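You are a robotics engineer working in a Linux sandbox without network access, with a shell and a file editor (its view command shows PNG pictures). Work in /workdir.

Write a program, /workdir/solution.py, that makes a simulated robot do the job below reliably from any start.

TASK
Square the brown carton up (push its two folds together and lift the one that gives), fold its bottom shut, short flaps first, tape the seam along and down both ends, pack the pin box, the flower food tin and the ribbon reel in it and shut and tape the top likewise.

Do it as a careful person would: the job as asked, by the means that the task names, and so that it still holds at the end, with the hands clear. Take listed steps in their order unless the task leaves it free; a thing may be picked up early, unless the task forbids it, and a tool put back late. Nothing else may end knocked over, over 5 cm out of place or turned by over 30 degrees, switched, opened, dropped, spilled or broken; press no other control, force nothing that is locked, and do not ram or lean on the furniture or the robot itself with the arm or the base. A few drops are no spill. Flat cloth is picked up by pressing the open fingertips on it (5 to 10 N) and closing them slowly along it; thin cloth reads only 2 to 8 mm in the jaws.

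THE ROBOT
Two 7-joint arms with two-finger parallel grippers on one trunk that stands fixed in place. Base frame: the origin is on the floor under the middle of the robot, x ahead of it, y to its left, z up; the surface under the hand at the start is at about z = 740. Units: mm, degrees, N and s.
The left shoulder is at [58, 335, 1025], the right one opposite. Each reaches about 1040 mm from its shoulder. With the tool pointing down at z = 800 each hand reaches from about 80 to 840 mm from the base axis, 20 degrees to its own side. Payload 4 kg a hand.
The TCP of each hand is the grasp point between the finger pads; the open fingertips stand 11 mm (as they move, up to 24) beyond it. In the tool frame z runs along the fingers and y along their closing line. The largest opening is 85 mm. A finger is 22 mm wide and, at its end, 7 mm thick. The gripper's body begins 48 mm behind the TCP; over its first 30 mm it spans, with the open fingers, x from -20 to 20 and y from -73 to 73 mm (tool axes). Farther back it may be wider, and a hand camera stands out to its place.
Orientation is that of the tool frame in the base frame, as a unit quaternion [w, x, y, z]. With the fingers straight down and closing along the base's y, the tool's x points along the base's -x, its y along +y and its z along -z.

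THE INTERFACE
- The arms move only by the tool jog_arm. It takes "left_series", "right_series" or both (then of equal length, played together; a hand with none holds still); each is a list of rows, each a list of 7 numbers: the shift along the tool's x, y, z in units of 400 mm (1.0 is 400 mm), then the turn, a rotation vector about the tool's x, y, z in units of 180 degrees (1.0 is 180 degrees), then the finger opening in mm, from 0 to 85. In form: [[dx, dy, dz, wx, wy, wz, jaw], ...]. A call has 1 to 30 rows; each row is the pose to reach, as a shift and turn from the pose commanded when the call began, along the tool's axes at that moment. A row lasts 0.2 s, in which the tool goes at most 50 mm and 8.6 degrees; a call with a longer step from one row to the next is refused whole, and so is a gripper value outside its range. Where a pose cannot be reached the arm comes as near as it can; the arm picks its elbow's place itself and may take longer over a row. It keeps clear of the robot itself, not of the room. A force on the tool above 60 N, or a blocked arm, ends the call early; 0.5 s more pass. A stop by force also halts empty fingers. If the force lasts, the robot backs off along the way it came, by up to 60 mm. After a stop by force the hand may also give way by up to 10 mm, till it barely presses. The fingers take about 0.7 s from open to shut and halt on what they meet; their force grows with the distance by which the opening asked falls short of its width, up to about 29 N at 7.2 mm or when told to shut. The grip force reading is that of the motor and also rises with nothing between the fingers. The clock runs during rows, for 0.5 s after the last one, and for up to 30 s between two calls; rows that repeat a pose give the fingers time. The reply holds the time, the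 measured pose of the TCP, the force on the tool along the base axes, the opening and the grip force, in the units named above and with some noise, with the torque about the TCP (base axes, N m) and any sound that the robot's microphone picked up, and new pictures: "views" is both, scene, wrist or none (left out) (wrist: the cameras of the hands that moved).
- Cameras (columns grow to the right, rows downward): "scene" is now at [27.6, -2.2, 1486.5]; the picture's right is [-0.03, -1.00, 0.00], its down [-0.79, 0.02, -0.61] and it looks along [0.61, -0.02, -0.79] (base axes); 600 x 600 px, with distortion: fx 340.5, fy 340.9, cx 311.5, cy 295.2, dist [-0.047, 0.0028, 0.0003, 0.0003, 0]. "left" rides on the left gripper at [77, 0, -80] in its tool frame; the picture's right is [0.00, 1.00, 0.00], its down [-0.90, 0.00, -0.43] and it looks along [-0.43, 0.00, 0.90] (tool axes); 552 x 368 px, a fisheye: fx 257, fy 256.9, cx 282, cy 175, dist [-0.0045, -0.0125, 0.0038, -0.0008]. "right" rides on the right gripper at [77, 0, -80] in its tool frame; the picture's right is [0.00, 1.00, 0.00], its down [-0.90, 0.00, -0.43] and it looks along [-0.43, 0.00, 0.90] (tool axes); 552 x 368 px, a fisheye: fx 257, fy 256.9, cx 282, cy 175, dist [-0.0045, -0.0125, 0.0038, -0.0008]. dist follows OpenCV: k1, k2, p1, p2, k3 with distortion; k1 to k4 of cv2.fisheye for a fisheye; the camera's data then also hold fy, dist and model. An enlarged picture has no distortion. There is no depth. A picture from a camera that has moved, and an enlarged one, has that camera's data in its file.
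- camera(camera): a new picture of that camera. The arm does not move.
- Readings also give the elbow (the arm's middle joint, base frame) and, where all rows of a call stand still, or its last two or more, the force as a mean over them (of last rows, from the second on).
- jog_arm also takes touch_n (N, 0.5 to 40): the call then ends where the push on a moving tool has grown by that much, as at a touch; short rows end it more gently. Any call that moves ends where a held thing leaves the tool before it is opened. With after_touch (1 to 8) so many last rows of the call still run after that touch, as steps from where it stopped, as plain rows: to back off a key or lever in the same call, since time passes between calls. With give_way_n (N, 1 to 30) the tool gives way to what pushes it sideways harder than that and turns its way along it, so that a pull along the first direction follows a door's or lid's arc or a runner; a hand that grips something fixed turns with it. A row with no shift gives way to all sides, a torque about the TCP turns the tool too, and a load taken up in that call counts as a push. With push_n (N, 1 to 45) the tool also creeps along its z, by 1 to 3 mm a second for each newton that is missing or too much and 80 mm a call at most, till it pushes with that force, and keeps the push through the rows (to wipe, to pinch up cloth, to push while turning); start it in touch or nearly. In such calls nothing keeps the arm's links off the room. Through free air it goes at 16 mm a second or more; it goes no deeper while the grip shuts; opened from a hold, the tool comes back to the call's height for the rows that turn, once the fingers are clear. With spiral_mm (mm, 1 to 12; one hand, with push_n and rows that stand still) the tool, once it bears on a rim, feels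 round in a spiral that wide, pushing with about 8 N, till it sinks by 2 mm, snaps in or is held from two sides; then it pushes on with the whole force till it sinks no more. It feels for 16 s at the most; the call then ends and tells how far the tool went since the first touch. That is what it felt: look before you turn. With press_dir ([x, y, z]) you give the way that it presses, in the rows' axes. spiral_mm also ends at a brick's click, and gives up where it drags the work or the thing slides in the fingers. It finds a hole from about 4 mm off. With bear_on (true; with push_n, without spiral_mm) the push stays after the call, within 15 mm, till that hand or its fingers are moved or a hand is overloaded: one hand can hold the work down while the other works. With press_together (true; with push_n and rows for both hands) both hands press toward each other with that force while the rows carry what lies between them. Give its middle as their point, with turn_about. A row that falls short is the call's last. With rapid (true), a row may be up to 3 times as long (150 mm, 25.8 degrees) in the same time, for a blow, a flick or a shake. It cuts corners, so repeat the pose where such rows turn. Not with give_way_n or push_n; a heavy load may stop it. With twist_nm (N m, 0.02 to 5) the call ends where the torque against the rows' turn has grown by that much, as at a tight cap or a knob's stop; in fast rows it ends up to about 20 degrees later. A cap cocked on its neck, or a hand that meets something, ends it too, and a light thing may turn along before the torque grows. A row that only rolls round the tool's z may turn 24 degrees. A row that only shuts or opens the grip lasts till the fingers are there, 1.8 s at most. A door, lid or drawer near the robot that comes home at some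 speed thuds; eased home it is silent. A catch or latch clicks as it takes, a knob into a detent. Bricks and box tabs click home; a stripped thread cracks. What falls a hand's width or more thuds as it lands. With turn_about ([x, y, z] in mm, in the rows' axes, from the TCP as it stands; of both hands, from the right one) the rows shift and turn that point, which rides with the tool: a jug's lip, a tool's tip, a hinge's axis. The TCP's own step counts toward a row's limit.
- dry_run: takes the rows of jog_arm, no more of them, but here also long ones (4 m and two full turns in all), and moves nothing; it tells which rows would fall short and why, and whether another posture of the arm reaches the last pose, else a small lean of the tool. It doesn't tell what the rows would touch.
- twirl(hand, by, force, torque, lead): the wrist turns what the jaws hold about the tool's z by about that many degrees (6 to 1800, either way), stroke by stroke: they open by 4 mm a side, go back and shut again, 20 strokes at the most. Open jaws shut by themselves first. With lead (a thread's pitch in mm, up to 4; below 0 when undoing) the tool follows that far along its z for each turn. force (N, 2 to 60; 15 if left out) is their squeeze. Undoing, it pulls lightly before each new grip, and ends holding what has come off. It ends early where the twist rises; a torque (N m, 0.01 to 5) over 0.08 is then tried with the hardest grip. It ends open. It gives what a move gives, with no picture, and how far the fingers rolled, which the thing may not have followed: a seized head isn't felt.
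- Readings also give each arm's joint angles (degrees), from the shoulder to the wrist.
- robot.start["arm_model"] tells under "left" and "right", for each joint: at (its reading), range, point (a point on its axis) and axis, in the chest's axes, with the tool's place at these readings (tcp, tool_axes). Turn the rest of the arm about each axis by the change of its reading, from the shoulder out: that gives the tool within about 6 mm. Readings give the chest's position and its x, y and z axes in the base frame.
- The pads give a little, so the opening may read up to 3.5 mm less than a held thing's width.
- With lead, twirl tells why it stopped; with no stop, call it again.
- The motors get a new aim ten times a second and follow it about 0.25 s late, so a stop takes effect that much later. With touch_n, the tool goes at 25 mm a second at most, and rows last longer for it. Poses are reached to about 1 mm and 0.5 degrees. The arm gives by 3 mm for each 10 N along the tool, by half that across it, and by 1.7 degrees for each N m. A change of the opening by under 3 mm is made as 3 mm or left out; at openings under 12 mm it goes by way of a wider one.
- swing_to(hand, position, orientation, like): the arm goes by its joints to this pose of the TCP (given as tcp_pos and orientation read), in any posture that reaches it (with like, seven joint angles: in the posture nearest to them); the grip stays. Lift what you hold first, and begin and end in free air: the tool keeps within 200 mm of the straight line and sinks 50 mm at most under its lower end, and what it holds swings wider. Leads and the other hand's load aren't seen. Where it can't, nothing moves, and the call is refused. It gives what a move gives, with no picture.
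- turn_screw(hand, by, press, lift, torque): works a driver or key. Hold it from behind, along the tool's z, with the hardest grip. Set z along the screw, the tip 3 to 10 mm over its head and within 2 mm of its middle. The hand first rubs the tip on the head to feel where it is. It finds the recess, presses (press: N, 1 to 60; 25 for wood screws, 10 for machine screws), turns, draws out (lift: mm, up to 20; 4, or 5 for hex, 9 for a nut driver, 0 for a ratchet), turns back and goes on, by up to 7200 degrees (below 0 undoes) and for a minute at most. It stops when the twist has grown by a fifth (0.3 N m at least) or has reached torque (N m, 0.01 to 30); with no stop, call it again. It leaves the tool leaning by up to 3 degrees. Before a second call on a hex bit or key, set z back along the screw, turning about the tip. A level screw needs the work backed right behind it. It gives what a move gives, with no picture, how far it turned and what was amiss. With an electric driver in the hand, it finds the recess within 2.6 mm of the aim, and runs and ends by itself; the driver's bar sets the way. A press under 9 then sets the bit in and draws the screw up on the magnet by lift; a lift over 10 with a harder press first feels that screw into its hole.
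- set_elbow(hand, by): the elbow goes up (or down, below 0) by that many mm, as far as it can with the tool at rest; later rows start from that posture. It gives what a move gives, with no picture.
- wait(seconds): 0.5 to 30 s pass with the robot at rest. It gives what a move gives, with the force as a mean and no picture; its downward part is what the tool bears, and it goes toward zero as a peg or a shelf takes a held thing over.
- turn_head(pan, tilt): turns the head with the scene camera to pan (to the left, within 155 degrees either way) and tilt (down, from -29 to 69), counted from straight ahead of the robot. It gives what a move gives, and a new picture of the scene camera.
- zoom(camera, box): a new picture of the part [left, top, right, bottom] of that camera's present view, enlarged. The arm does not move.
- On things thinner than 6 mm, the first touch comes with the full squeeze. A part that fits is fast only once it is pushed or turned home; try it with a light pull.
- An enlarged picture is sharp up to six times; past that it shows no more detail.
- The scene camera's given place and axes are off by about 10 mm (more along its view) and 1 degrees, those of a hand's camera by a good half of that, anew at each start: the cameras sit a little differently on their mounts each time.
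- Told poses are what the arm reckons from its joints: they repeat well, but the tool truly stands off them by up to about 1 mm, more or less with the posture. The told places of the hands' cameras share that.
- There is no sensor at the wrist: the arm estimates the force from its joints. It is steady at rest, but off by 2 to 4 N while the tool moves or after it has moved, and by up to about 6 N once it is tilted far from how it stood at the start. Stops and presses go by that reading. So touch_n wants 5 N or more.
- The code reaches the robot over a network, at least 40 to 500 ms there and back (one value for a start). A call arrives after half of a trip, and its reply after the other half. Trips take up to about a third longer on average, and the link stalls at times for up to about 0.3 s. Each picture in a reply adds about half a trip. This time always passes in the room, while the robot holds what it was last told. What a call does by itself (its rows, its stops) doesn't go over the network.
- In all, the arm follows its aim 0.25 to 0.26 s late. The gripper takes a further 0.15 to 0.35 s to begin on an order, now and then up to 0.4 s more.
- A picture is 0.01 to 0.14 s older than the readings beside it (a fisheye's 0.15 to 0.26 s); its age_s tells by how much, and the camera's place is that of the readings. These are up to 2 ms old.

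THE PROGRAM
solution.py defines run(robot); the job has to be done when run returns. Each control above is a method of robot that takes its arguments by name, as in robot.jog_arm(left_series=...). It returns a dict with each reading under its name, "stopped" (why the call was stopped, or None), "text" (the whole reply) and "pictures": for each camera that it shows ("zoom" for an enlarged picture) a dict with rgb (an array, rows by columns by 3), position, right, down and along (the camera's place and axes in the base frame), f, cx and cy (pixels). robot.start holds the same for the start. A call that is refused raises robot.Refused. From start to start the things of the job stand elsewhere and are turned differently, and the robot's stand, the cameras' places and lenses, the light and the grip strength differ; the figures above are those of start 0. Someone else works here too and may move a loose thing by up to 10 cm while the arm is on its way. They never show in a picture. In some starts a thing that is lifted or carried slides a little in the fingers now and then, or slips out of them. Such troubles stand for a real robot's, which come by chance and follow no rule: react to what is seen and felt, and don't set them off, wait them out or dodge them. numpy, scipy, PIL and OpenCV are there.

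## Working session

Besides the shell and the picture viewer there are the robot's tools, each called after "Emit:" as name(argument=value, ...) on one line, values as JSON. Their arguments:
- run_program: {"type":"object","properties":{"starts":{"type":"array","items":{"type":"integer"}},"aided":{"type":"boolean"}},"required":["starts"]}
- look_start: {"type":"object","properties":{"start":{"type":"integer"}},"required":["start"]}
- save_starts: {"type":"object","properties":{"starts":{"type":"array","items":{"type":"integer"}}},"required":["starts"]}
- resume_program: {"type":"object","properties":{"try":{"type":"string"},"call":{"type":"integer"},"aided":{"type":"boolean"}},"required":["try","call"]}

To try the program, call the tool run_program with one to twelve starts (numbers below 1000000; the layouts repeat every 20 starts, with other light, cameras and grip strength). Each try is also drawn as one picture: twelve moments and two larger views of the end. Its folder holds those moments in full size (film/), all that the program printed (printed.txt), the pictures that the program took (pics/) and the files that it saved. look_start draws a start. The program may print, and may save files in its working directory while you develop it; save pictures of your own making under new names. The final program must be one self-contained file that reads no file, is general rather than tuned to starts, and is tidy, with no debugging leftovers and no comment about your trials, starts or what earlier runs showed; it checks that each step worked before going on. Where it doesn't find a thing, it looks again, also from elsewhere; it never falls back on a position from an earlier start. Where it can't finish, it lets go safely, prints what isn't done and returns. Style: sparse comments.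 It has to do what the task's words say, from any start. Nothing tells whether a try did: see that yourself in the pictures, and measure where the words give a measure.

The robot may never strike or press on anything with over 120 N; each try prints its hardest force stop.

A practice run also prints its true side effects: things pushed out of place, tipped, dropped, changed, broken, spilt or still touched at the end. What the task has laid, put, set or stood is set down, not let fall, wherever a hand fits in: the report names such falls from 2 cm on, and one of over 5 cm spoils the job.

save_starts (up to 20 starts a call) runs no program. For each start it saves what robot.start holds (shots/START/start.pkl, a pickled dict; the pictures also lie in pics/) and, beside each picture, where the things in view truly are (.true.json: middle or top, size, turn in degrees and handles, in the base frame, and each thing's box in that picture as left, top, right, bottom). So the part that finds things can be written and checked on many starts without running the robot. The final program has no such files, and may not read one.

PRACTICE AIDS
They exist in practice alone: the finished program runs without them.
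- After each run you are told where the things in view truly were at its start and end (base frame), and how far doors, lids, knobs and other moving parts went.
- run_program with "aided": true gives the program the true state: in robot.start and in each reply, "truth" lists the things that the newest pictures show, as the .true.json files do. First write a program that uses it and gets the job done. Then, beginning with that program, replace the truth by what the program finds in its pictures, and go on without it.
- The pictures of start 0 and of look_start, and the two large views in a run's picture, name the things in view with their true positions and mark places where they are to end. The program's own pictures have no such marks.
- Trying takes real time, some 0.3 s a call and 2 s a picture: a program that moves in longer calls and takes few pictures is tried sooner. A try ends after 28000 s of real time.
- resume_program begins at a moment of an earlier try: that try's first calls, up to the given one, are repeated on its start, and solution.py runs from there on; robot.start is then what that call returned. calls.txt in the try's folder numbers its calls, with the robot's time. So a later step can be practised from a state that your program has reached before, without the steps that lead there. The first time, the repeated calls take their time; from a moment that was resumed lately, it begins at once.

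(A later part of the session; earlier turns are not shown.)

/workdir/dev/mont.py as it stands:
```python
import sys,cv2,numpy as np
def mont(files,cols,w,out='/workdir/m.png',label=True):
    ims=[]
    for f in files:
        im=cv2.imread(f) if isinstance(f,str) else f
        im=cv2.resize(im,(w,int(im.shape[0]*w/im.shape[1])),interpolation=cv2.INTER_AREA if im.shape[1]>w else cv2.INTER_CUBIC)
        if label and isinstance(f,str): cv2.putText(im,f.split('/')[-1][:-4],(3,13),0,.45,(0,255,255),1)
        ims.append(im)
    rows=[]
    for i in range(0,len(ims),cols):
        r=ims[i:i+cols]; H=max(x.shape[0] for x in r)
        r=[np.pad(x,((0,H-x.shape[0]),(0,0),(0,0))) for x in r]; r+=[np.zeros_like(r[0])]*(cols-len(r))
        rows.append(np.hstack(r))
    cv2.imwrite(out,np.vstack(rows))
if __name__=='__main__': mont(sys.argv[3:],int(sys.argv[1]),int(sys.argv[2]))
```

View /workdir/runs/043_start0/film.png

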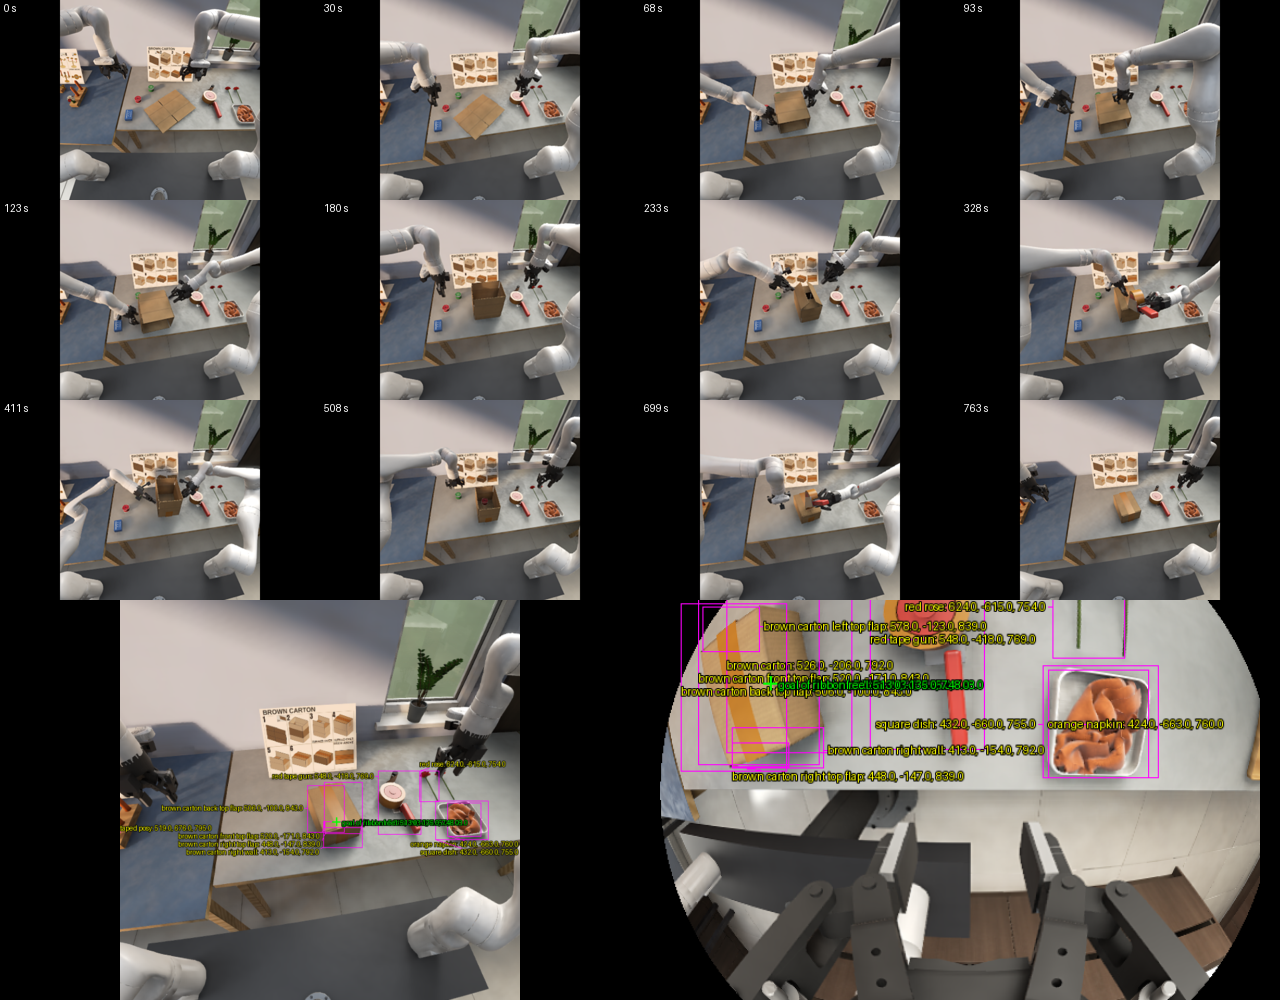

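```bash
cd /workdir/runs; head -40 043_start0/printed.txt | cut -c1-200; grep -n "pack:\|tape_near\|tape_far" 043_start0/moves.txt | cut -c1-260; ls 043_start0/pics
```

```text
state /workdir/runs/041_start0/step_06_234.4.pkl
== 6 tape the bottom  t=234.4 real=0
  [239] z01 1.08 tape gun [ 548.6 -420.2  769. ] yaw 3.1 ERR [ 0.6 -0.2  0. ] 0.1 
  [260] z02 0.90 carton [ 511.5 -135.6  861.5] yaw 7.8 skew 88 ERR [-0.2  0.3  0.5] [0.  0.  0.4] true skew 88 folds 45/87/45/87 ?/0/0/0 
  [263] z03 0.89 gun in hand [ 42.7 -17.   -9.4] -14.21416988597685 true [ 42.  -17.   -8.9] tau -14.6
  [369] z04 1.12 carton [ 512.8 -135.3  861.5] yaw 8.1 skew 88 ERR [-0.2  0.6  0.5] [0.  0.  0.1] true skew 88 folds 90/90/90/90 0/?/0/0 
   folds [93, 87]
  [369] z04 1.24 carton [ 512.8 -135.5  861.5] yaw 8.3 skew 88 ERR [-0.2  0.5  0.5] [0.  0.  0.3] true skew 88 folds 90/90/90/90 0/?/0/0 
   tape (-95, 0) True [[10, -4, -24], [8, -2, -20]]
   tape (-30, 0) True [[13, 9, 9], [16, 14, 16]]
   tape (35, 0) True [[15, 16, 22], [21, 23, 29]]
   tape (103.5, -30) True [[13, -1, -18], [20, 5, -10]]
== 7 turn it over  t=368.9 real=283
  [378] z05 1.24 carton [ 512.8 -135.6  861.5] yaw 8.2 skew 88 ERR [-0.2  0.4  0.5] [0.  0.  0.2] true skew 88 folds 90/90/90/90 0/?/0/0 
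  [398] z06 0.95 carton [ 513.3 -137.7  843.5] yaw 88.2 skew 88 ERR [ 2.5 -2.4 -0.9] [-1.1  0.  -1.2] true skew 88 folds 90/89/90/89 0/?/0/0 
  [402] z07 0.94 carton [ 513.3 -137.4  843.5] yaw 88.4 skew 88 ERR [ 2.5 -2.2 -0.9] [-1.1  0.  -1. ] true skew 88 folds 90/89/90/89 0/?/0/0 
  [419] z08 1.12 carton [ 512.  -135.1  792.8] yaw 179.4 skew 88 ERR [0.3 0.1 0.8] [-0. -0. -0.] true skew 88 folds 90/?/90/? 0/0/0/0 
== 8 pack the pin box  t=418.8 real=362
  [423] z09 1.56 pin box [419.2 228.1 754. ] yaw 4.2 ERR [0.2 0.1 0. ] 0.2 
  [426] z10 1.54 pin box [419.2 228.1 754. ] yaw 4.2 ERR [0.2 0.1 0. ] 0.2 
  [436] z11 1.12 carton [ 512.  -135.1  792.8] yaw 179.4 skew 88 ERR [0.3 0.1 0.8] [-0. -0. -0.] folds ?/89/90/? 0/0/0/0 
== 9 pack the ribbon reel  t=458.7 real=420
  [461] z13 1.77 ribbon reel [563.9 179.1 755. ] yaw 0.0 ERR [0.9 0.1 0. ] 0.0 
  [467] z14 1.78 ribbon reel [563.9 179.1 755. ] yaw 0.0 ERR [0.9 0.1 0. ] 0.0 
  [477] z15 1.13 carton [ 512.  -135.1  792.8] yaw 179.4 skew 88 ERR [0.3 0.1 0.8] [-0. -0. -0.] true skew 88 folds ?/?/90/89 0/0/0/0 
== 10 pack the flower food tin  t=498.1 real=477
  [504] z17 1.67 flower food tin [679.4  78.6 760. ] yaw 0.0 ERR [ 0.4 -0.4  0. ] 0.0 
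  [508] z18 1.67 flower food tin [679.4  78.6 760. ] yaw 0.0 ERR [ 0.4 -0.4  0. ] 0.0 
  [518] z19 1.10 carton [ 512.  -135.1  792.8] yaw 179.4 skew 88 ERR [0.3 0.1 0.8] [-0. -0. -0.] true skew 88 folds 90/?/90/89 0/0/0/0 
== 11 fold the short top flaps  t=539.7 real=534
  [544] z21 0.90 carton [ 512.2 -135.2  792.8] yaw 179.2 skew 88 ERR [0.4 0.  0.8] [-0.  -0.  -0.2] true skew 88 folds 90/89/90/89 0/0/0/0 
  [558] z22 1.20 carton [ 509.5 -134.8  792.8] yaw 89.6 skew 88 ERR [-0.3 -0.6  0.8] [-0.   0.  -0.9] true skew 88 folds ?/89/?/89 0/0/0/0 
  [564] z23 1.20 carton [ 509.5 -134.8  792.8] yaw 89.6 skew 88 ERR [-0.3 -0.6  0.8] [-0.   0.  -0.9] true skew 88 folds ?/89/90/89 0/0/0/0 
  [577] z24 1.29 carton [ 510.4 -137.6  792.8] yaw 89.3 skew 88 ERR [ 0.6 -0.6  0.8] [-0.   0.  -0.7] true skew 88 folds ?/?/?/89 0/82/0/80 
   folds [84, 81]
  [577] z24 1.33 carton [ 510.4 -137.6  792.8] yaw 89.4 skew 88 ERR [ 0.6 -0.6  0.8] [-0.   0.  -0.6] true skew 88 folds ?/?/?/89 0/82/0/80 
== 12 fold the long top flaps  t=577.1 real=589
  [585] z25 1.10 carton [ 510.4 -137.6  792.8] yaw 89.4 skew 88 ERR [ 0.6 -0.6  0.8] [-0.   0.  -0.6] true skew 88 folds 90/?/90/89 0/82/0/80 
  [601] z26 1.26 carton [ 512.  -135.7  792.8] yaw -170.3 skew 88 ERR [ 1.3 -0.4  0.8] [ 0.  -0.  -0.1] true skew 88 folds 90/?/90/? 0/82/0/80 
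  [609] z27 1.29 carton [ 511.7 -135.7  792.8] yaw -170.3 skew 88 ERR [ 0.9 -0.4  0.8] [ 0.  -0.  -0.1] true skew 88 folds 90/?/90/89 0/82/0/80 
17:[275.9] tape_far_end:1253>run_roller:1234 | (l F[-1.7 0.9 12.9]) | r4 [687 -112 1038] F[0.2 -2.2 -5.9] M[5 21 -8] w22.1 q[-14 76 -21 49 -76 99 -64]
18:[277.9] tape_far_end:1256>run_roller:1234 | (l F[-1.8 0.5 13. ]) | r7 [671 -115 1039] F[5.2 -0.8 -7.4] M[54 -51 -16] w22.1 q[-16 74 -21 54 -76 99 -60]
19:[279.1] tape_far_end:1256>run_roller:1234 | (l F[-1.9 0.5 13.1]) | r3 [669 -115 1040] F[4.1 0.7 -6.2] M[46 -48 -34] w22.3 q[-16 74 -21 55 -76 99 -59]
20:[280.3] tape_far_end:1256>run_roller:1234 | (l F[-2. 0.5 12.9]) | r3 [665 -116 1039] F[5.8 1.1 -5.8] M[42 -55 -9] w22.8 q[-16 74 -21 56 -76 99 -58]
21:[281.4] tape_far_end:1256>run_roller:1234 | (l F[-2. 0.5 13.1]) | r3 [662 -117 1039] F[5.4 0.8 -5.5] M[32 -62 -9] w23.2 q[-16 73 -21 57 -76 99 -58]
22:[282.6] tape_far_end:1256>run_roller:1234 | (l F[-2. 0.6 13. ]) | r3 [660 -117 1039] F[5.1 0.9 -5.3] M[22 -60 -30] w23.2 q[-16 73 -21 58 -75 99 -57]
23:[286.4] tape_far_end:1262>run_roller:1234 | (l F[-2.1 0.3 13.1]) | r16 [647 -119 1085] F[4. -2.4 -7.1] M[16 -58 -33] w23.6 q[-17 68 -22 61 -76 99 -57] !! heard: rip, rip
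39:[334.5] tape_near_end:1271>run_roller:1234 | (l F[-1.5 2.3 15.5]) | r30 [230 -175 982] F[0.4 -2.1 -5.5] M[-8 45 -22] w22.1 q[-44 58 -26 131 -38 76 62]
40:[335.9] tape_near_end:1271>run_roller:1234 | (l F[-1.5 2.2 15.5]) | r4 [228 -175 975] F[-1.1 -2.5 -4.1] M[-20 49 -19] w22.1 q[-44 59 -25 130 -38 75 63]
41:[341.1] lay_tape:1295>tape_near_end:1274 | (l F[2. 1.6 13.1]) | r23 [234 -174 934] F[-6.6 -1.9 -3.9] M[-21 95 -16] w22.1 q[-43 66 -24 127 -36 72 65] !! heard: rip, rip
77:[430.6] pack:1368>pick:1353 | l11 [422 228 768] F[-1. 0.5 1.5] M[-2 -14 18] w72.0 q[-26 69 -71 104 57 72 -70]
79:[434.4] pack:1368>pick:1359 | l3 [422 229 798] F[-0.3 1.1 2. ] M[-20 -10 12] w49.2 q[-27 66 -74 103 54 75 -68]
80:[436.1] pack:1378 | l6 [426 192 971] F[-1. -0.5 1.2] M[7 -17 7] w49.2 q[-24 53 -85 88 39 93 -66]
81:[439.7] pack:1380>fly:594 | l8 [464 -135 970] F[0.8 0.8 0.6] M[-20 2 15] w49.2 q[34 67 -67 25 46 110 -61]
82:[441.0] pack:1381 | l3 [464 -135 934] F[0.1 2.1 2.3] M[-34 -19 6] w49.2 q[31 68 -69 32 48 105 -63]
83:[447.6] pack:1382 | l30 [464 -135 787] F[0.1 0.1 -0.3] M[6 -3 23] w49.2 q[27 78 -67 45 51 89 -66]
84:[449.6] pack:1387 | l7 [455 -134 778] F[0.2 -0.6 0.9] M[24 -3 12] w49.2 q[26 78 -66 48 51 87 -68]
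85:[450.5] pack:1389 | l2 [456 -135 776] F[-1. -0.5 3.5] M[30 -5 2] w49.2 q[26 78 -66 48 51 87 -68]
86:[452.0] pack:1392>grip:600 | l1 [455 -135 774] F[-0.2 -1.7 0.8] M[33 4 3] w57.1 q[26 78 -66 48 51 86 -68]
87:[453.8] pack:1393 | l6 [455 -135 819] F[0.7 0.2 1.1] M[25 12 15] w57.1 q[26 75 -68 47 50 91 -68]
88:[456.5] pack:1394 | l11 [464 -135 975] F[0. -0.2 0.9] M[10 12 0] w57.1 q[34 66 -68 24 47 111 -60]
93:[471.9] pack:1368>pick:1353 | l11 [561 179 767] F[-0.3 0.3 2.9] M[0 -5 6] w76.3 q[-21 84 -87 112 108 85 88]
95:[474.9] pack:1368>pick:1359 | l3 [560 179 797] F[-2.5 0.9 1. ] M[-14 -40 -3] w54.0 q[-22 81 -90 111 104 86 89]
96:[476.7] pack:1378 | l6 [562 147 970] F[-0.2 1.4 -0.8] M[-18 0 9] w54.0 q[-17 65 -102 97 86 96 98]
97:[479.7] pack:1380>fly:594 | l7 [572 -136 970] F[-2.4 0.6 0.7] M[2 -8 1] w54.0 q[26 68 -88 54 93 97 102]
98:[480.9] pack:1381 | l3 [572 -135 934] F[-0.2 1. 0.2] M[6 -13 16] w54.0 q[25 70 -86 58 93 94 100]
99:[487.5] pack:1382 | l30 [573 -136 787] F[-2.9 -0.6 1.2] M[18 -31 14] w54.0 q[23 82 -82 66 102 85 91]
100:[489.3] pack:1387 | l6 [580 -136 777] F[-1.3 0.3 0.6] M[-12 -15 1] w54.0 q[23 83 -81 65 102 84 91]
101:[490.2] pack:1389 | l2 [581 -136 775] F[-1.3 0.5 2.6] M[0 -7 -8] w54.0 q[23 83 -81 65 102 84 91]
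102:[491.4] pack:1392>grip:600 | l1 [581 -136 774] F[0.1 -0.4 1.6] M[4 10 3] w61.6 q[23 83 -81 65 102 84 91]
103:[493.2] pack:1393 | l6 [580 -136 818] F[0.4 -0.8 0. ] M[25 -8 6] w61.6 q[23 79 -83 64 99 87 93]
104:[496.0] pack:1394 | l11 [573 -136 975] F[0.1 0.3 -0.6] M[-14 0 4] w61.6 q[26 68 -88 53 93 98 103]
109:[513.7] pack:1368>pick:1353 | l11 [678 78 768] F[-1.1 0.6 1.2] M[8 -17 0] w74.4 q[5 66 -46 67 58 58 -57]
111:[516.6] pack:1368>pick:1359 | l3 [678 79 798] F[-0.7 0.2 1.4] M[-8 11 4] w50.4 q[4 63 -47 67 56 60 -56]
112:[518.4] pack:1378 | l6 [662 57 971] F[-0.9 -1. 0.7] M[31 -3 4] w50.4 q[8 53 -53 54 49 80 -49]
113:[521.0] pack:1380>fly:594 | l6 [523 -135 970] F[-0.8 1.2 0.6] M[-8 -19 -11] w50.4 q[32 54 -50 51 50 84 -69]
114:[522.2] pack:1381 | l3 [522 -135 935] F[1. 0.1 1.4] M[-3 3 1] w50.4 q[31 55 -49 56 50 79 -71]
115:[528.8] pack:1382 | l30 [522 -135 787] F[-0.4 -0.6 2.6] M[13 18 11] w50.4 q[30 64 -45 66 57 64 -80]
116:[530.2] pack:1387 | l4 [522 -135 778] F[-1.8 -0.1 0.9] M[14 -9 4] w50.4 q[31 65 -44 66 57 63 -80]
117:[531.1] pack:1389 | l2 [522 -136 775] F[-2.2 -0.8 1.5] M[30 -33 12] w50.4 q[31 65 -44 66 57 62 -81]
118:[532.3] pack:1392>grip:600 | l1 [522 -136 774] F[-1.9 -1.5 0.9] M[29 -21 14] w59.2 q[31 65 -44 66 57 62 -81]
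119:[534.1] pack:1393 | l6 [522 -136 820] F[-1.8 0. 0.1] M[-4 -17 6] w59.5 q[30 62 -46 65 55 67 -78]
120:[536.9] pack:1394 | l11 [522 -135 976] F[-1.1 1.1 0.7] M[-8 -5 4] w59.5 q[32 53 -50 51 49 85 -69]
172:[665.4] tape_far_end:1253>run_roller:1234 | (l F[-1.7 0.6 13.5]) | r4 [686 -103 966] F[0.8 1.1 -6. ] M[32 40 5] w22.1 q[-15 88 -32 39 -64 98 -66]
173:[667.4] tape_far_end:1256>run_roller:1234 | (l F[-1.8 0.6 13.4]) | r7 [670 -106 966] F[3.7 -0.5 -5.6] M[30 -11 3] w22.1 q[-16 86 -32 46 -64 97 -61]
174:[668.5] tape_far_end:1256>run_roller:1234 | (l F[-1.8 0.4 13.4]) | r3 [667 -106 967] F[5.5 -0.1 -5.8] M[15 -45 2] w22.1 q[-17 86 -32 47 -64 97 -60] !! heard: rip
175:[669.7] tape_far_end:1256>run_roller:1234 | (l F[-1.9 0.5 13.4]) | r3 [664 -107 967] F[6. 0.3 -5.7] M[39 -53 1] w22.1 q[-17 85 -32 48 -64 97 -60]
176:[670.9] tape_far_end:1256>run_roller:1234 | (l F[-1.9 0.7 13.5]) | r3 [663 -108 967] F[5.8 0.2 -4.1] M[20 -56 -1] w22.3 q[-17 85 -32 48 -64 97 -59]
177:[672.1] tape_far_end:1256>run_roller:1234 | (l F[-1.9 0.5 13.5]) | r3 [661 -108 967] F[6. -0.6 -4.1] M[14 -56 6] w22.8 q[-17 85 -32 49 -63 96 -59]
178:[675.9] tape_far_end:1262>run_roller:1234 | (l F[-2. 0.6 13.4]) | r16 [649 -109 1013] F[3.9 0.1 -8.4] M[68 -51 -29] w23.2 q[-19 79 -33 55 -64 95 -57] !! heard: snap, rip, rip
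194:[724.1] tape_near_end:1271>run_roller:1234 | (l F[0.6 0.9 13.2]) | r30 [234 -186 913] F[-2.8 -3. -5.1] M[5 51 -17] w22.1 q[-52 75 -36 123 -24 67 48] !! heard: rip
195:[725.4] tape_near_end:1271>run_roller:1234 | (l F[0.7 0.8 13.1]) | r4 [232 -186 906] F[-4.5 -4. -5. ] M[-12 75 -38] w22.1 q[-52 76 -36 123 -23 66 49]
196:[730.6] lay_tape:1295>tape_near_end:1274 | (l F[1.5 1.3 13.1]) | r23 [233 -185 864] F[-7.5 -2.2 -4.1] M[-22 88 -26] w22.1 q[-50 82 -33 119 -20 65 51] !! heard: rip, rip, snap, rip
138_zoom.json
138_zoom.png
150_zoom.json
150_zoom.png
152_zoom.json
152_zoom.png
198_zoom.json
198_zoom.png
201_zoom.json
201_zoom.png
212_zoom.json
212_zoom.png
215_zoom.json
215_zoom.png
226_zoom.json
226_zoom.png
228_zoom.json
228_zoom.png
230_zoom.json
230_zoom.png
237_zoom.json
237_zoom.png
247_zoom.json
247_zoom.png
250_zoom.json
250_zoom.png
252_zoom.json
252_zoom.png
258_zoom.json
258_zoom.png
268_zoom.json
268_zoom.png
271_zoom.json
271_zoom.png
274_zoom.json
274_zoom.png
280_zoom.json
280_zoom.png
290_zoom.json
290_zoom.png
295_zoom.json
295_zoom.png
303_zoom.json
303_zoom.png
306_zoom.json
306_zoom.png
313_zoom.json
313_zoom.png
317_zoom.json
317_zoom.png
326_zoom.json
326_zoom.png
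329_zoom.json
329_zoom.png
335_zoom.json
335_zoom.png
339_zoom.json
339_zoom.png
349_zoom.json
349_zoom.png
351_zoom.json
351_zoom.png
394_zoom.json
394_zoom.png
```

```bash
cd /workdir/runs; grep -n "heard" 043_start0/moves.txt | sed -e 's/|.*!!/ /' | cut -c1-150; sed -n '178,198p' 043_start0/moves.txt | sed -e 's/q\[[^]]*\]//' | cut -c1-220; cd 043_start0/pics; python3 ../../../dev/mont.py 3 460 198_zoom.png 212_zoom.png 226_zoom.png 394_zoom.png 247_zoom.png 290_zoom.png
```

```text
23:[286.4] tape_far_end:1262>run_roller:1234   heard: rip, rip
24:[291.9] lay_tape:1286>run_roller:1234   heard: rip
26:[295.3] lay_tape:1288>run_roller:1234   heard: rip
27:[297.1] lay_tape:1288>run_roller:1234   heard: rip
30:[303.8] lay_tape:1288>run_roller:1234   heard: rip
31:[306.8] lay_tape:1288>run_roller:1234   heard: rip, rip
32:[309.9] lay_tape:1288>run_roller:1234   heard: rip, rip
33:[312.9] lay_tape:1288>run_roller:1234   heard: rip, rip
41:[341.1] lay_tape:1295>tape_near_end:1274   heard: rip, rip
42:[346.2] lay_tape:1298>run_roller:1234   heard: snap
174:[668.5] tape_far_end:1256>run_roller:1234   heard: rip
178:[675.9] tape_far_end:1262>run_roller:1234   heard: snap, rip, rip
179:[681.4] lay_tape:1286>run_roller:1234   heard: rip
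181:[684.8] lay_tape:1288>run_roller:1234   heard: rip
182:[686.5] lay_tape:1288>run_roller:1234   heard: rip
185:[693.4] lay_tape:1288>run_roller:1234   heard: rip
186:[696.3] lay_tape:1288>run_roller:1234   heard: rip
187:[699.5] lay_tape:1288>run_roller:1234   heard: rip, rip
188:[702.5] lay_tape:1288>run_roller:1234   heard: rip
193:[717.5] lay_tape:1294>run_roller:1234   heard: rip
194:[724.1] tape_near_end:1271>run_roller:1234   heard: rip
196:[730.6] lay_tape:1295>tape_near_end:1274   heard: rip, rip, snap, rip
197:[735.6] lay_tape:1298>run_roller:1234   heard: snap
[675.9] tape_far_end:1262>run_roller:1234 | (l F[-2. 0.6 13.4]) | r16 [649 -109 1013] F[3.9 0.1 -8.4] M[68 -51 -29] w23.2  !! heard: snap, rip, rip
[681.4] lay_tape:1286>run_roller:1234 | (l F[-1.8 0.7 13.3]) | r25 [591 -120 1041] F[1.5 -0.4 -1.3] M[17 5 -44] w22.1  !! heard: rip
[683.0] lay_tape:1288>run_roller:1234 | (l F[-1.7 0.6 13.4]) | r5 [576 -123 1040] F[5. 2.2 1.8] M[42 -39 4] w22.3 
[684.8] lay_tape:1288>run_roller:1234 | (l F[-1.8 0.5 13.2]) | r6 [552 -126 1040] F[1. -2. 4.5] M[28 -1 -9] w22.1  !! heard: rip
[686.5] lay_tape:1288>run_roller:1234 | (l F[-1.8 0.6 13.4]) | r6 [533 -130 1041] F[2.2 -1.6 4.2] M[8 -6 -18] w22.1  !! heard: rip
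[688.2] lay_tape:1291>leave_lid:1247 | l10 [482 -128 904] F[-0.9 0.2 1.4] M[7 -5 -3] w55.9  !! stopped in row 3 (left hand): the held thing left the tool; the commanded pose is now the measured one
[690.6] lay_tape:1291>leave_lid:1247 | l9 [482 50 927] F[-0.1 -0.5 2. ] M[14 -7 14] w55.9 
[693.4] lay_tape:1288>run_roller:1234 | r11 [484 -139 1038] F[2.1 0.5 5. ] M[19 -11 17] w22.1  !! heard: rip
[696.3] lay_tape:1288>run_roller:1234 | r12 [429 -150 1032] F[1. -0.3 0.4] M[63 -4 2] w22.1  !! heard: rip
[699.5] lay_tape:1288>run_roller:1234 | r13 [370 -160 1020] F[0. -0.9 -0.4] M[66 1 -20] w22.1  !! heard: rip, rip
[702.5] lay_tape:1288>run_roller:1234 | r12 [317 -170 1006] F[0.3 -0.7 0.1] M[45 -25 -8] w22.1  !! heard: rip
[709.0] hold_lid:1241>fly:594 | l30 [531 32 953] F[2.5 -0.2 3.1] M[21 51 0] w55.9 
[710.8] hold_lid:1241>fly:594 | l6 [540 28 959] F[1.4 0.9 2.7] M[10 33 -1] w55.9 
[712.5] lay_tape:1292>hold_lid:1242 | l5 [539 -121 923] F[-0.1 0. 1.9] M[6 3 26] w55.9 
[715.5] lay_tape:1292>hold_lid:1243 | l12 [540 -122 867] F[-3.2 1.5 14.1] M[14 18 17] w57.1 
[717.5] lay_tape:1294>run_roller:1234 | (l F[-3.3 1.6 14.3]) | r7 [299 -174 999] F[1.4 -2.2 2.8] M[10 -49 -8] w22.1  !! heard: rip
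[724.1] tape_near_end:1271>run_roller:1234 | (l F[0.6 0.9 13.2]) | r30 [234 -186 913] F[-2.8 -3. -5.1] M[5 51 -17] w22.1  !! heard: rip
[725.4] tape_near_end:1271>run_roller:1234 | (l F[0.7 0.8 13.1]) | r4 [232 -186 906] F[-4.5 -4. -5. ] M[-12 75 -38] w22.1 
[730.6] lay_tape:1295>tape_near_end:1274 | (l F[1.5 1.3 13.1]) | r23 [233 -185 864] F[-7.5 -2.2 -4.1] M[-22 88 -26] w22.1  !! heard: rip, rip, snap, rip
[735.6] lay_tape:1298>run_roller:1234 | (l F[1.3 1.4 13.1]) | r22 [222 -189 1028] F[-0.6 -1. -6.8] M[23 58 -43] w22.1  !! heard: snap
[736.5] lay_tape:1301>leave_lid:1247 | l10 [540 -114 903] F[0.7 0.2 2.5] M[3 -4 1] w55.9  | (r F[-1. -0.6 -6.4]) !! stopped in row 3 (left hand): the held thing left the tool; the commanded pose is now the measured one
```

View /workdir/m.png

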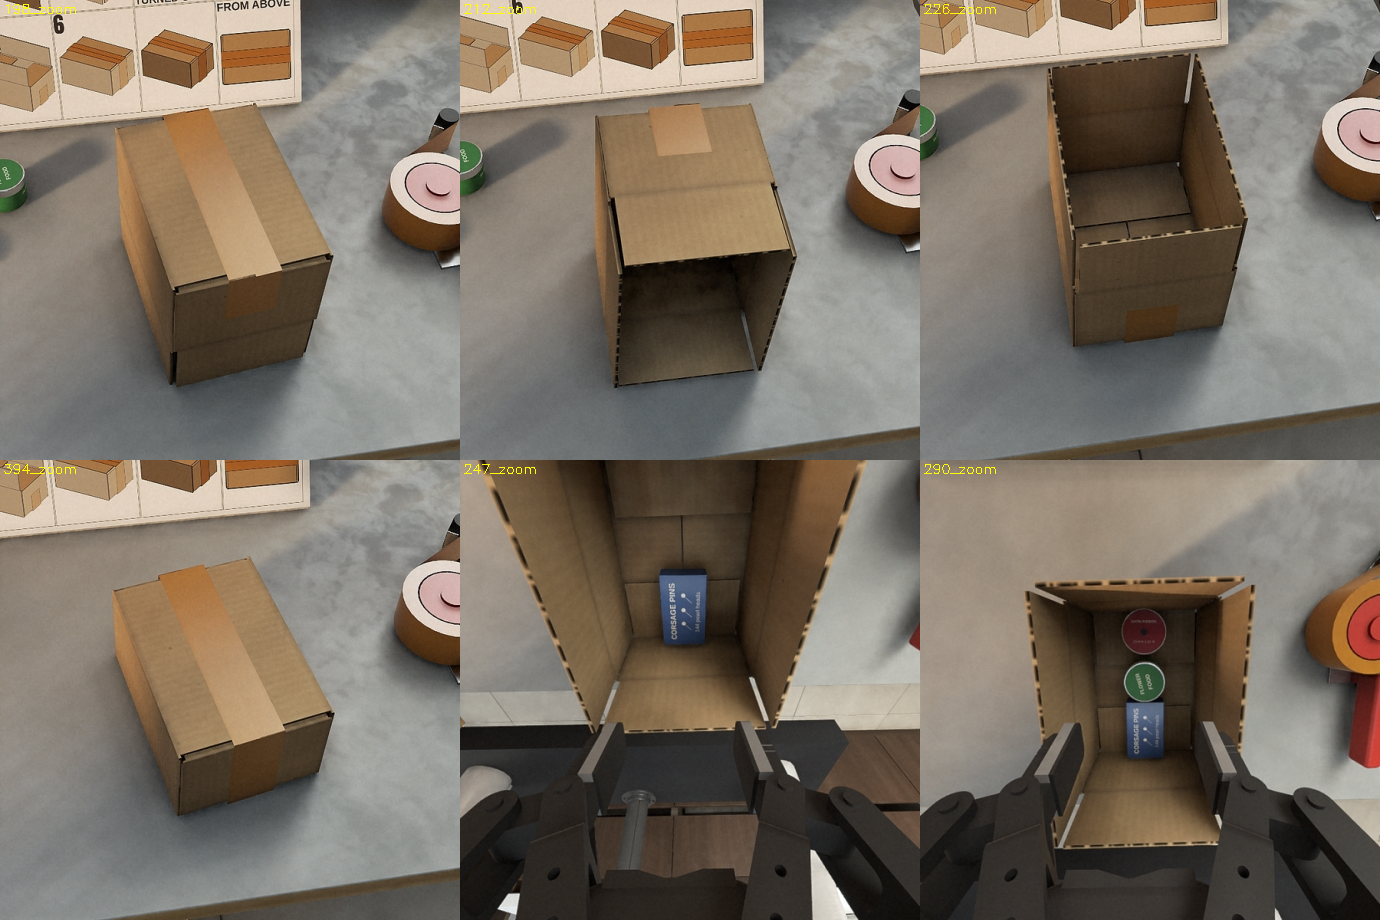

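```bash
cd /workdir/dev; python3 - <<'EOF'
import cv2,numpy as np
a=cv2.imread('../runs/043_start0/pics/394_zoom.png')[300:480,220:450].astype(float)
a=np.clip(a*2.2,0,255).astype(np.uint8)
cv2.imwrite('../m.png',cv2.resize(a,None,fx=4,fy=4,interpolation=cv2.INTER_CUBIC))
EOF
grep -n "" ../runs/043_start0/calls.txt | sed -n '296,330p' | cut -d: -f2 | tr '\n' ';'
```

```text
296 637.3 s jog_arm;297 640.5 s jog_arm;298 642.2 s jog_arm;299 643.2 s jog_arm;300 647.4 s jog_arm;301 648.9 s jog_arm;302 648.9 s zoom;303 652.0 s jog_arm;304 652.1 s zoom;305 654.7 s jog_arm;306 658.5 s jog_arm;307 660.2 s jog_arm;308 664.0 s jog_arm;309 665.4 s jog_arm;310 667.4 s jog_arm;311 668.5 s jog_arm;312 669.7 s jog_arm;313 670.9 s jog_arm;314 672.1 s jog_arm;315 675.9 s jog_arm;316 681.4 s jog_arm;317 683.0 s jog_arm;318 684.8 s jog_arm;319 686.5 s jog_arm;320 688.2 s jog_arm;321 690.6 s jog_arm;322 693.4 s jog_arm;323 696.3 s jog_arm;324 699.5 s jog_arm;325 702.5 s jog_arm;326 709.0 s jog_arm;327 710.8 s jog_arm;328 712.5 s jog_arm;329 715.5 s jog_arm;330 717.5 s jog_arm;
```

View /workdir/m.png

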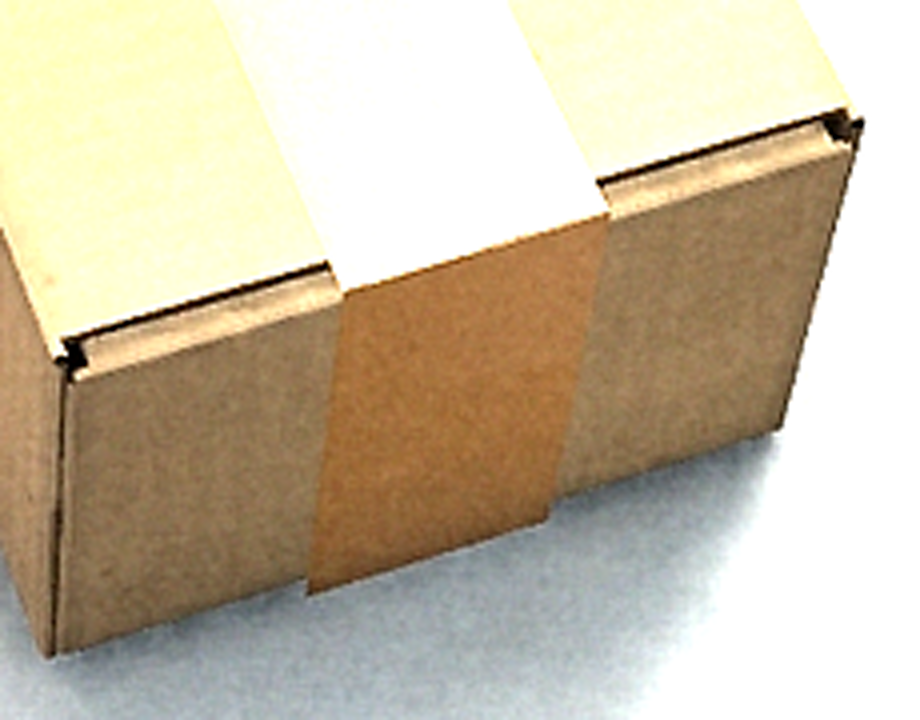

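```bash
cd /workdir/runs; nproc; free -g | head -2; grep "push_folds\|open_up" 041_start0/moves.txt | sed -e 's/q\[[^]]*\]//g' | cut -c1-220;  grep "push_folds\|open_up" 039_start16/moves.txt | sed -e 's/q\[[^]]*\]//g' | cut -c1-220 | head; grep "roll:" 043_start0/moves.txt | sed -e 's/q\[[^]]*\]//g' | cut -c1-220 | head -12
```

```text
2
               total        used        free      shared  buff/cache   available
Mem:               3           0           3           0           0           3
[51.3] <genexpr>:946>push_folds:930 | l1 [457 110 813] F[-0.2 0.4 1.5] M[-15 -3 5] w70.3  | r1 [495 -274 817] F[-1.7 0. 2.5] M[-24 -8 -13] w70.8 
[53.6] <genexpr>:946>push_folds:931 | l9 [458 109 768] F[0.6 -0.1 0.9] M[16 16 17] w70.3  | r9 [494 -272 772] F[-0.3 -2. 2. ] M[21 8 -2] w70.8 
[54.6] <genexpr>:946>push_folds:933 | l2 [457 109 758] F[0.5 0.5 1.9] M[12 -2 13] w70.3  | r2 [494 -272 762] F[1. -1.3 2.3] M[5 26 -5] w70.8 
[56.8] <genexpr>:946>push_folds:934 | l8 [458 100 758] F[-2.7 26.6 7.3] M[28 15 -16] w71.2  | r8 [495 -263 763] F[-0.4 -27. 1. ] M[-19 -25 21] w71.2 
[60.4] <genexpr>:946>push_folds:937 | l15 [459 101 758] F[-1.7 21.4 4.1] M[33 12 -3] w70.8  | r15 [494 -257 799] F[-1.7 -19.3 2.8] M[-17 -37 -5] w70.8 
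[65.0] square:994>open_up:948 | l29 [458 105 760] F[-0.6 0.8 1.9] M[25 5 16] w70.3  | r29 [488 -190 880] F[-1.6 -4.4 2.6] M[3 -15 -40] w69.1  !! stopped in row 19 (left hand): the held thing left the tool; the commanded 
[68.0] square:994>open_up:948 | l12 [458 106 760] F[0. 2.1 1.4] M[16 -19 8] w70.3  | r12 [482 -132 896] F[-3.9 -5.8 14. ] M[44 -26 -19] w72.0 
[70.2] square:994>open_up:950 | r12 [491 -231 852] F[-1.4 -0.8 2.3] M[0 -1 -2] w70.0  !! stopped in row 10 (right hand): the held thing left the tool; the commanded pose is now the measured one
[71.6] square:994>open_up:950 | r4 [492 -251 826] F[-1.6 -3.9 2.8] M[36 -9 -29] w70.0 
[73.0] square:994>open_up:951 | r4 [497 -301 957] F[-1.5 -0.9 0.4] M[-5 -11 -39] w70.0 
[68.7] <genexpr>:909>push_folds:893 | l1 [500 36 813] F[-0.4 2. -1. ] M[-42 20 -6] w70.8  | r1 [436 -345 817] F[-1.4 1.6 3.4] M[-27 -11 24] w69.9 
[71.1] <genexpr>:909>push_folds:894 | l9 [500 35 767] F[-0.5 -0.1 -0.1] M[-3 -1 -5] w70.8  | r9 [436 -344 772] F[-1.4 0.7 2.9] M[0 -3 41] w69.9 
[72.1] <genexpr>:909>push_folds:896 | l2 [500 35 757] F[0.8 1. -0.1] M[-20 27 14] w70.8  | r2 [437 -344 767] F[-6. -0.4 14.1] M[-23 -85 22] w70.8 
[74.8] <genexpr>:909>push_folds:897 | l8 [500 21 760] F[4.2 16.8 5.1] M[-32 33 -37] w70.3  | r8 [441 -323 767] F[-3.2 -11.1 11.9] M[8 -27 32] w71.2 
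[75.9] <genexpr>:909>push_folds:900 | l15 [496 10 758] F[2.1 2.2 -0.2] M[-21 48 -6] w70.3  | r15 [440 -318 772] F[-1.3 -1.1 0.7] M[8 -3 23] w69.3  !! stopped in row 4 (right hand): the held thing left the tool; the comma
[79.1] <genexpr>:909>push_folds:900 | l13 [496 13 758] F[1. 0.4 -1.5] M[-27 34 -32] w69.9  | r13 [441 -317 798] F[-1.3 0.7 -0.1] M[-3 11 26] w69.3 
[85.5] square:957>open_up:911 | l29 [499 30 760] F[1.4 -0.8 0.3] M[12 28 -22] w69.9  | r29 [460 -205 889] F[-1.3 0.2 1.3] M[5 -10 13] w69.3 
[88.5] square:957>open_up:913 | r12 [440 -322 826] F[-0.4 -0.3 1.8] M[5 8 44] w69.3 
[89.9] square:957>open_up:914 | r4 [431 -372 957] F[0. 1.1 0.3] M[-11 15 45] w69.3 
[380.9] turn_over:1050>roll:1026 | l2 [493 -17 865] F[1.5 -1.8 -0.7] M[14 -16 15] w60.0  | r2 [527 -255 864] F[-2.4 -1.6 1.4] M[-15 17 -33] w60.4 
[382.8] turn_over:1050>roll:1028 | l7 [498 -43 865] F[-2. 6.6 -1.1] M[-8 -23 40] w60.0  | r7 [525 -230 864] F[-0.6 -9.3 0.7] M[-22 14 -23] w60.8 
[384.2] turn_over:1050>roll:1033 | l4 [498 -42 915] F[-3.5 6.4 -0.9] M[18 -30 50] w60.4  | r4 [524 -230 914] F[-0.3 -6.6 -0.9] M[-20 3 -55] w60.8 
[388.4] turn_over:1050>roll:1034 | l18 [514 -41 916] F[0.4 7.6 0.4] M[-11 3 23] w60.4  | r18 [513 -230 914] F[-2.8 -7.9 -1.6] M[16 -12 -38] w60.8 
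[389.8] turn_over:1050>roll:1036 | l4 [514 -40 857] F[1.6 7.5 2.3] M[21 5 30] w60.4  | r4 [514 -230 856] F[-2.2 -8.2 -0.5] M[-12 -2 -27] w60.8 
[391.9] turn_over:1050>roll:1037 | l4 [515 -40 849] F[1.9 5.7 4.7] M[10 -5 38] w60.8  | r4 [513 -230 846] F[-2.1 -11. 3.1] M[5 -18 -36] w60.8 
[394.0] turn_over:1050>roll:1038 | l4 [513 -29 846] F[1.1 -1.4 3. ] M[43 -5 15] w60.0  | r4 [513 -241 846] F[0.1 -0.1 0.6] M[-23 19 -15] w60.4 
[395.2] turn_over:1050>roll:1039 | l3 [513 31 906] F[1.8 1.9 1.5] M[-5 11 36] w60.0  | r3 [513 -300 906] F[-0.5 -1.5 -1.8] M[17 15 -25] w60.4 
[404.2] turn_over:1052>roll:1026 | l2 [514 -17 846] F[0.9 -0.9 -0.4] M[-15 -4 23] w60.0  | r2 [507 -258 846] F[-0.9 -3.2 1.8] M[-10 14 4] w60.4 
[406.2] turn_over:1052>roll:1028 | l7 [515 -43 846] F[-1.1 6.9 0.2] M[10 -22 33] w60.4  | r7 [510 -233 846] F[-0.2 -8.4 1.7] M[-26 25 -11] w60.4 
[407.1] turn_over:1052>roll:1033 | l2 [514 -43 872] F[0.5 6.8 0.5] M[15 -5 22] w60.0  | r2 [510 -232 872] F[-1.3 -7.9 1.5] M[-40 18 -43] w60.4 
[410.7] turn_over:1052>roll:1034 | l15 [514 -41 873] F[0.4 7.2 2.6] M[24 7 33] w60.4  | r15 [513 -231 872] F[0.6 -8.3 -2.1] M[20 24 -4] w60.8 
```

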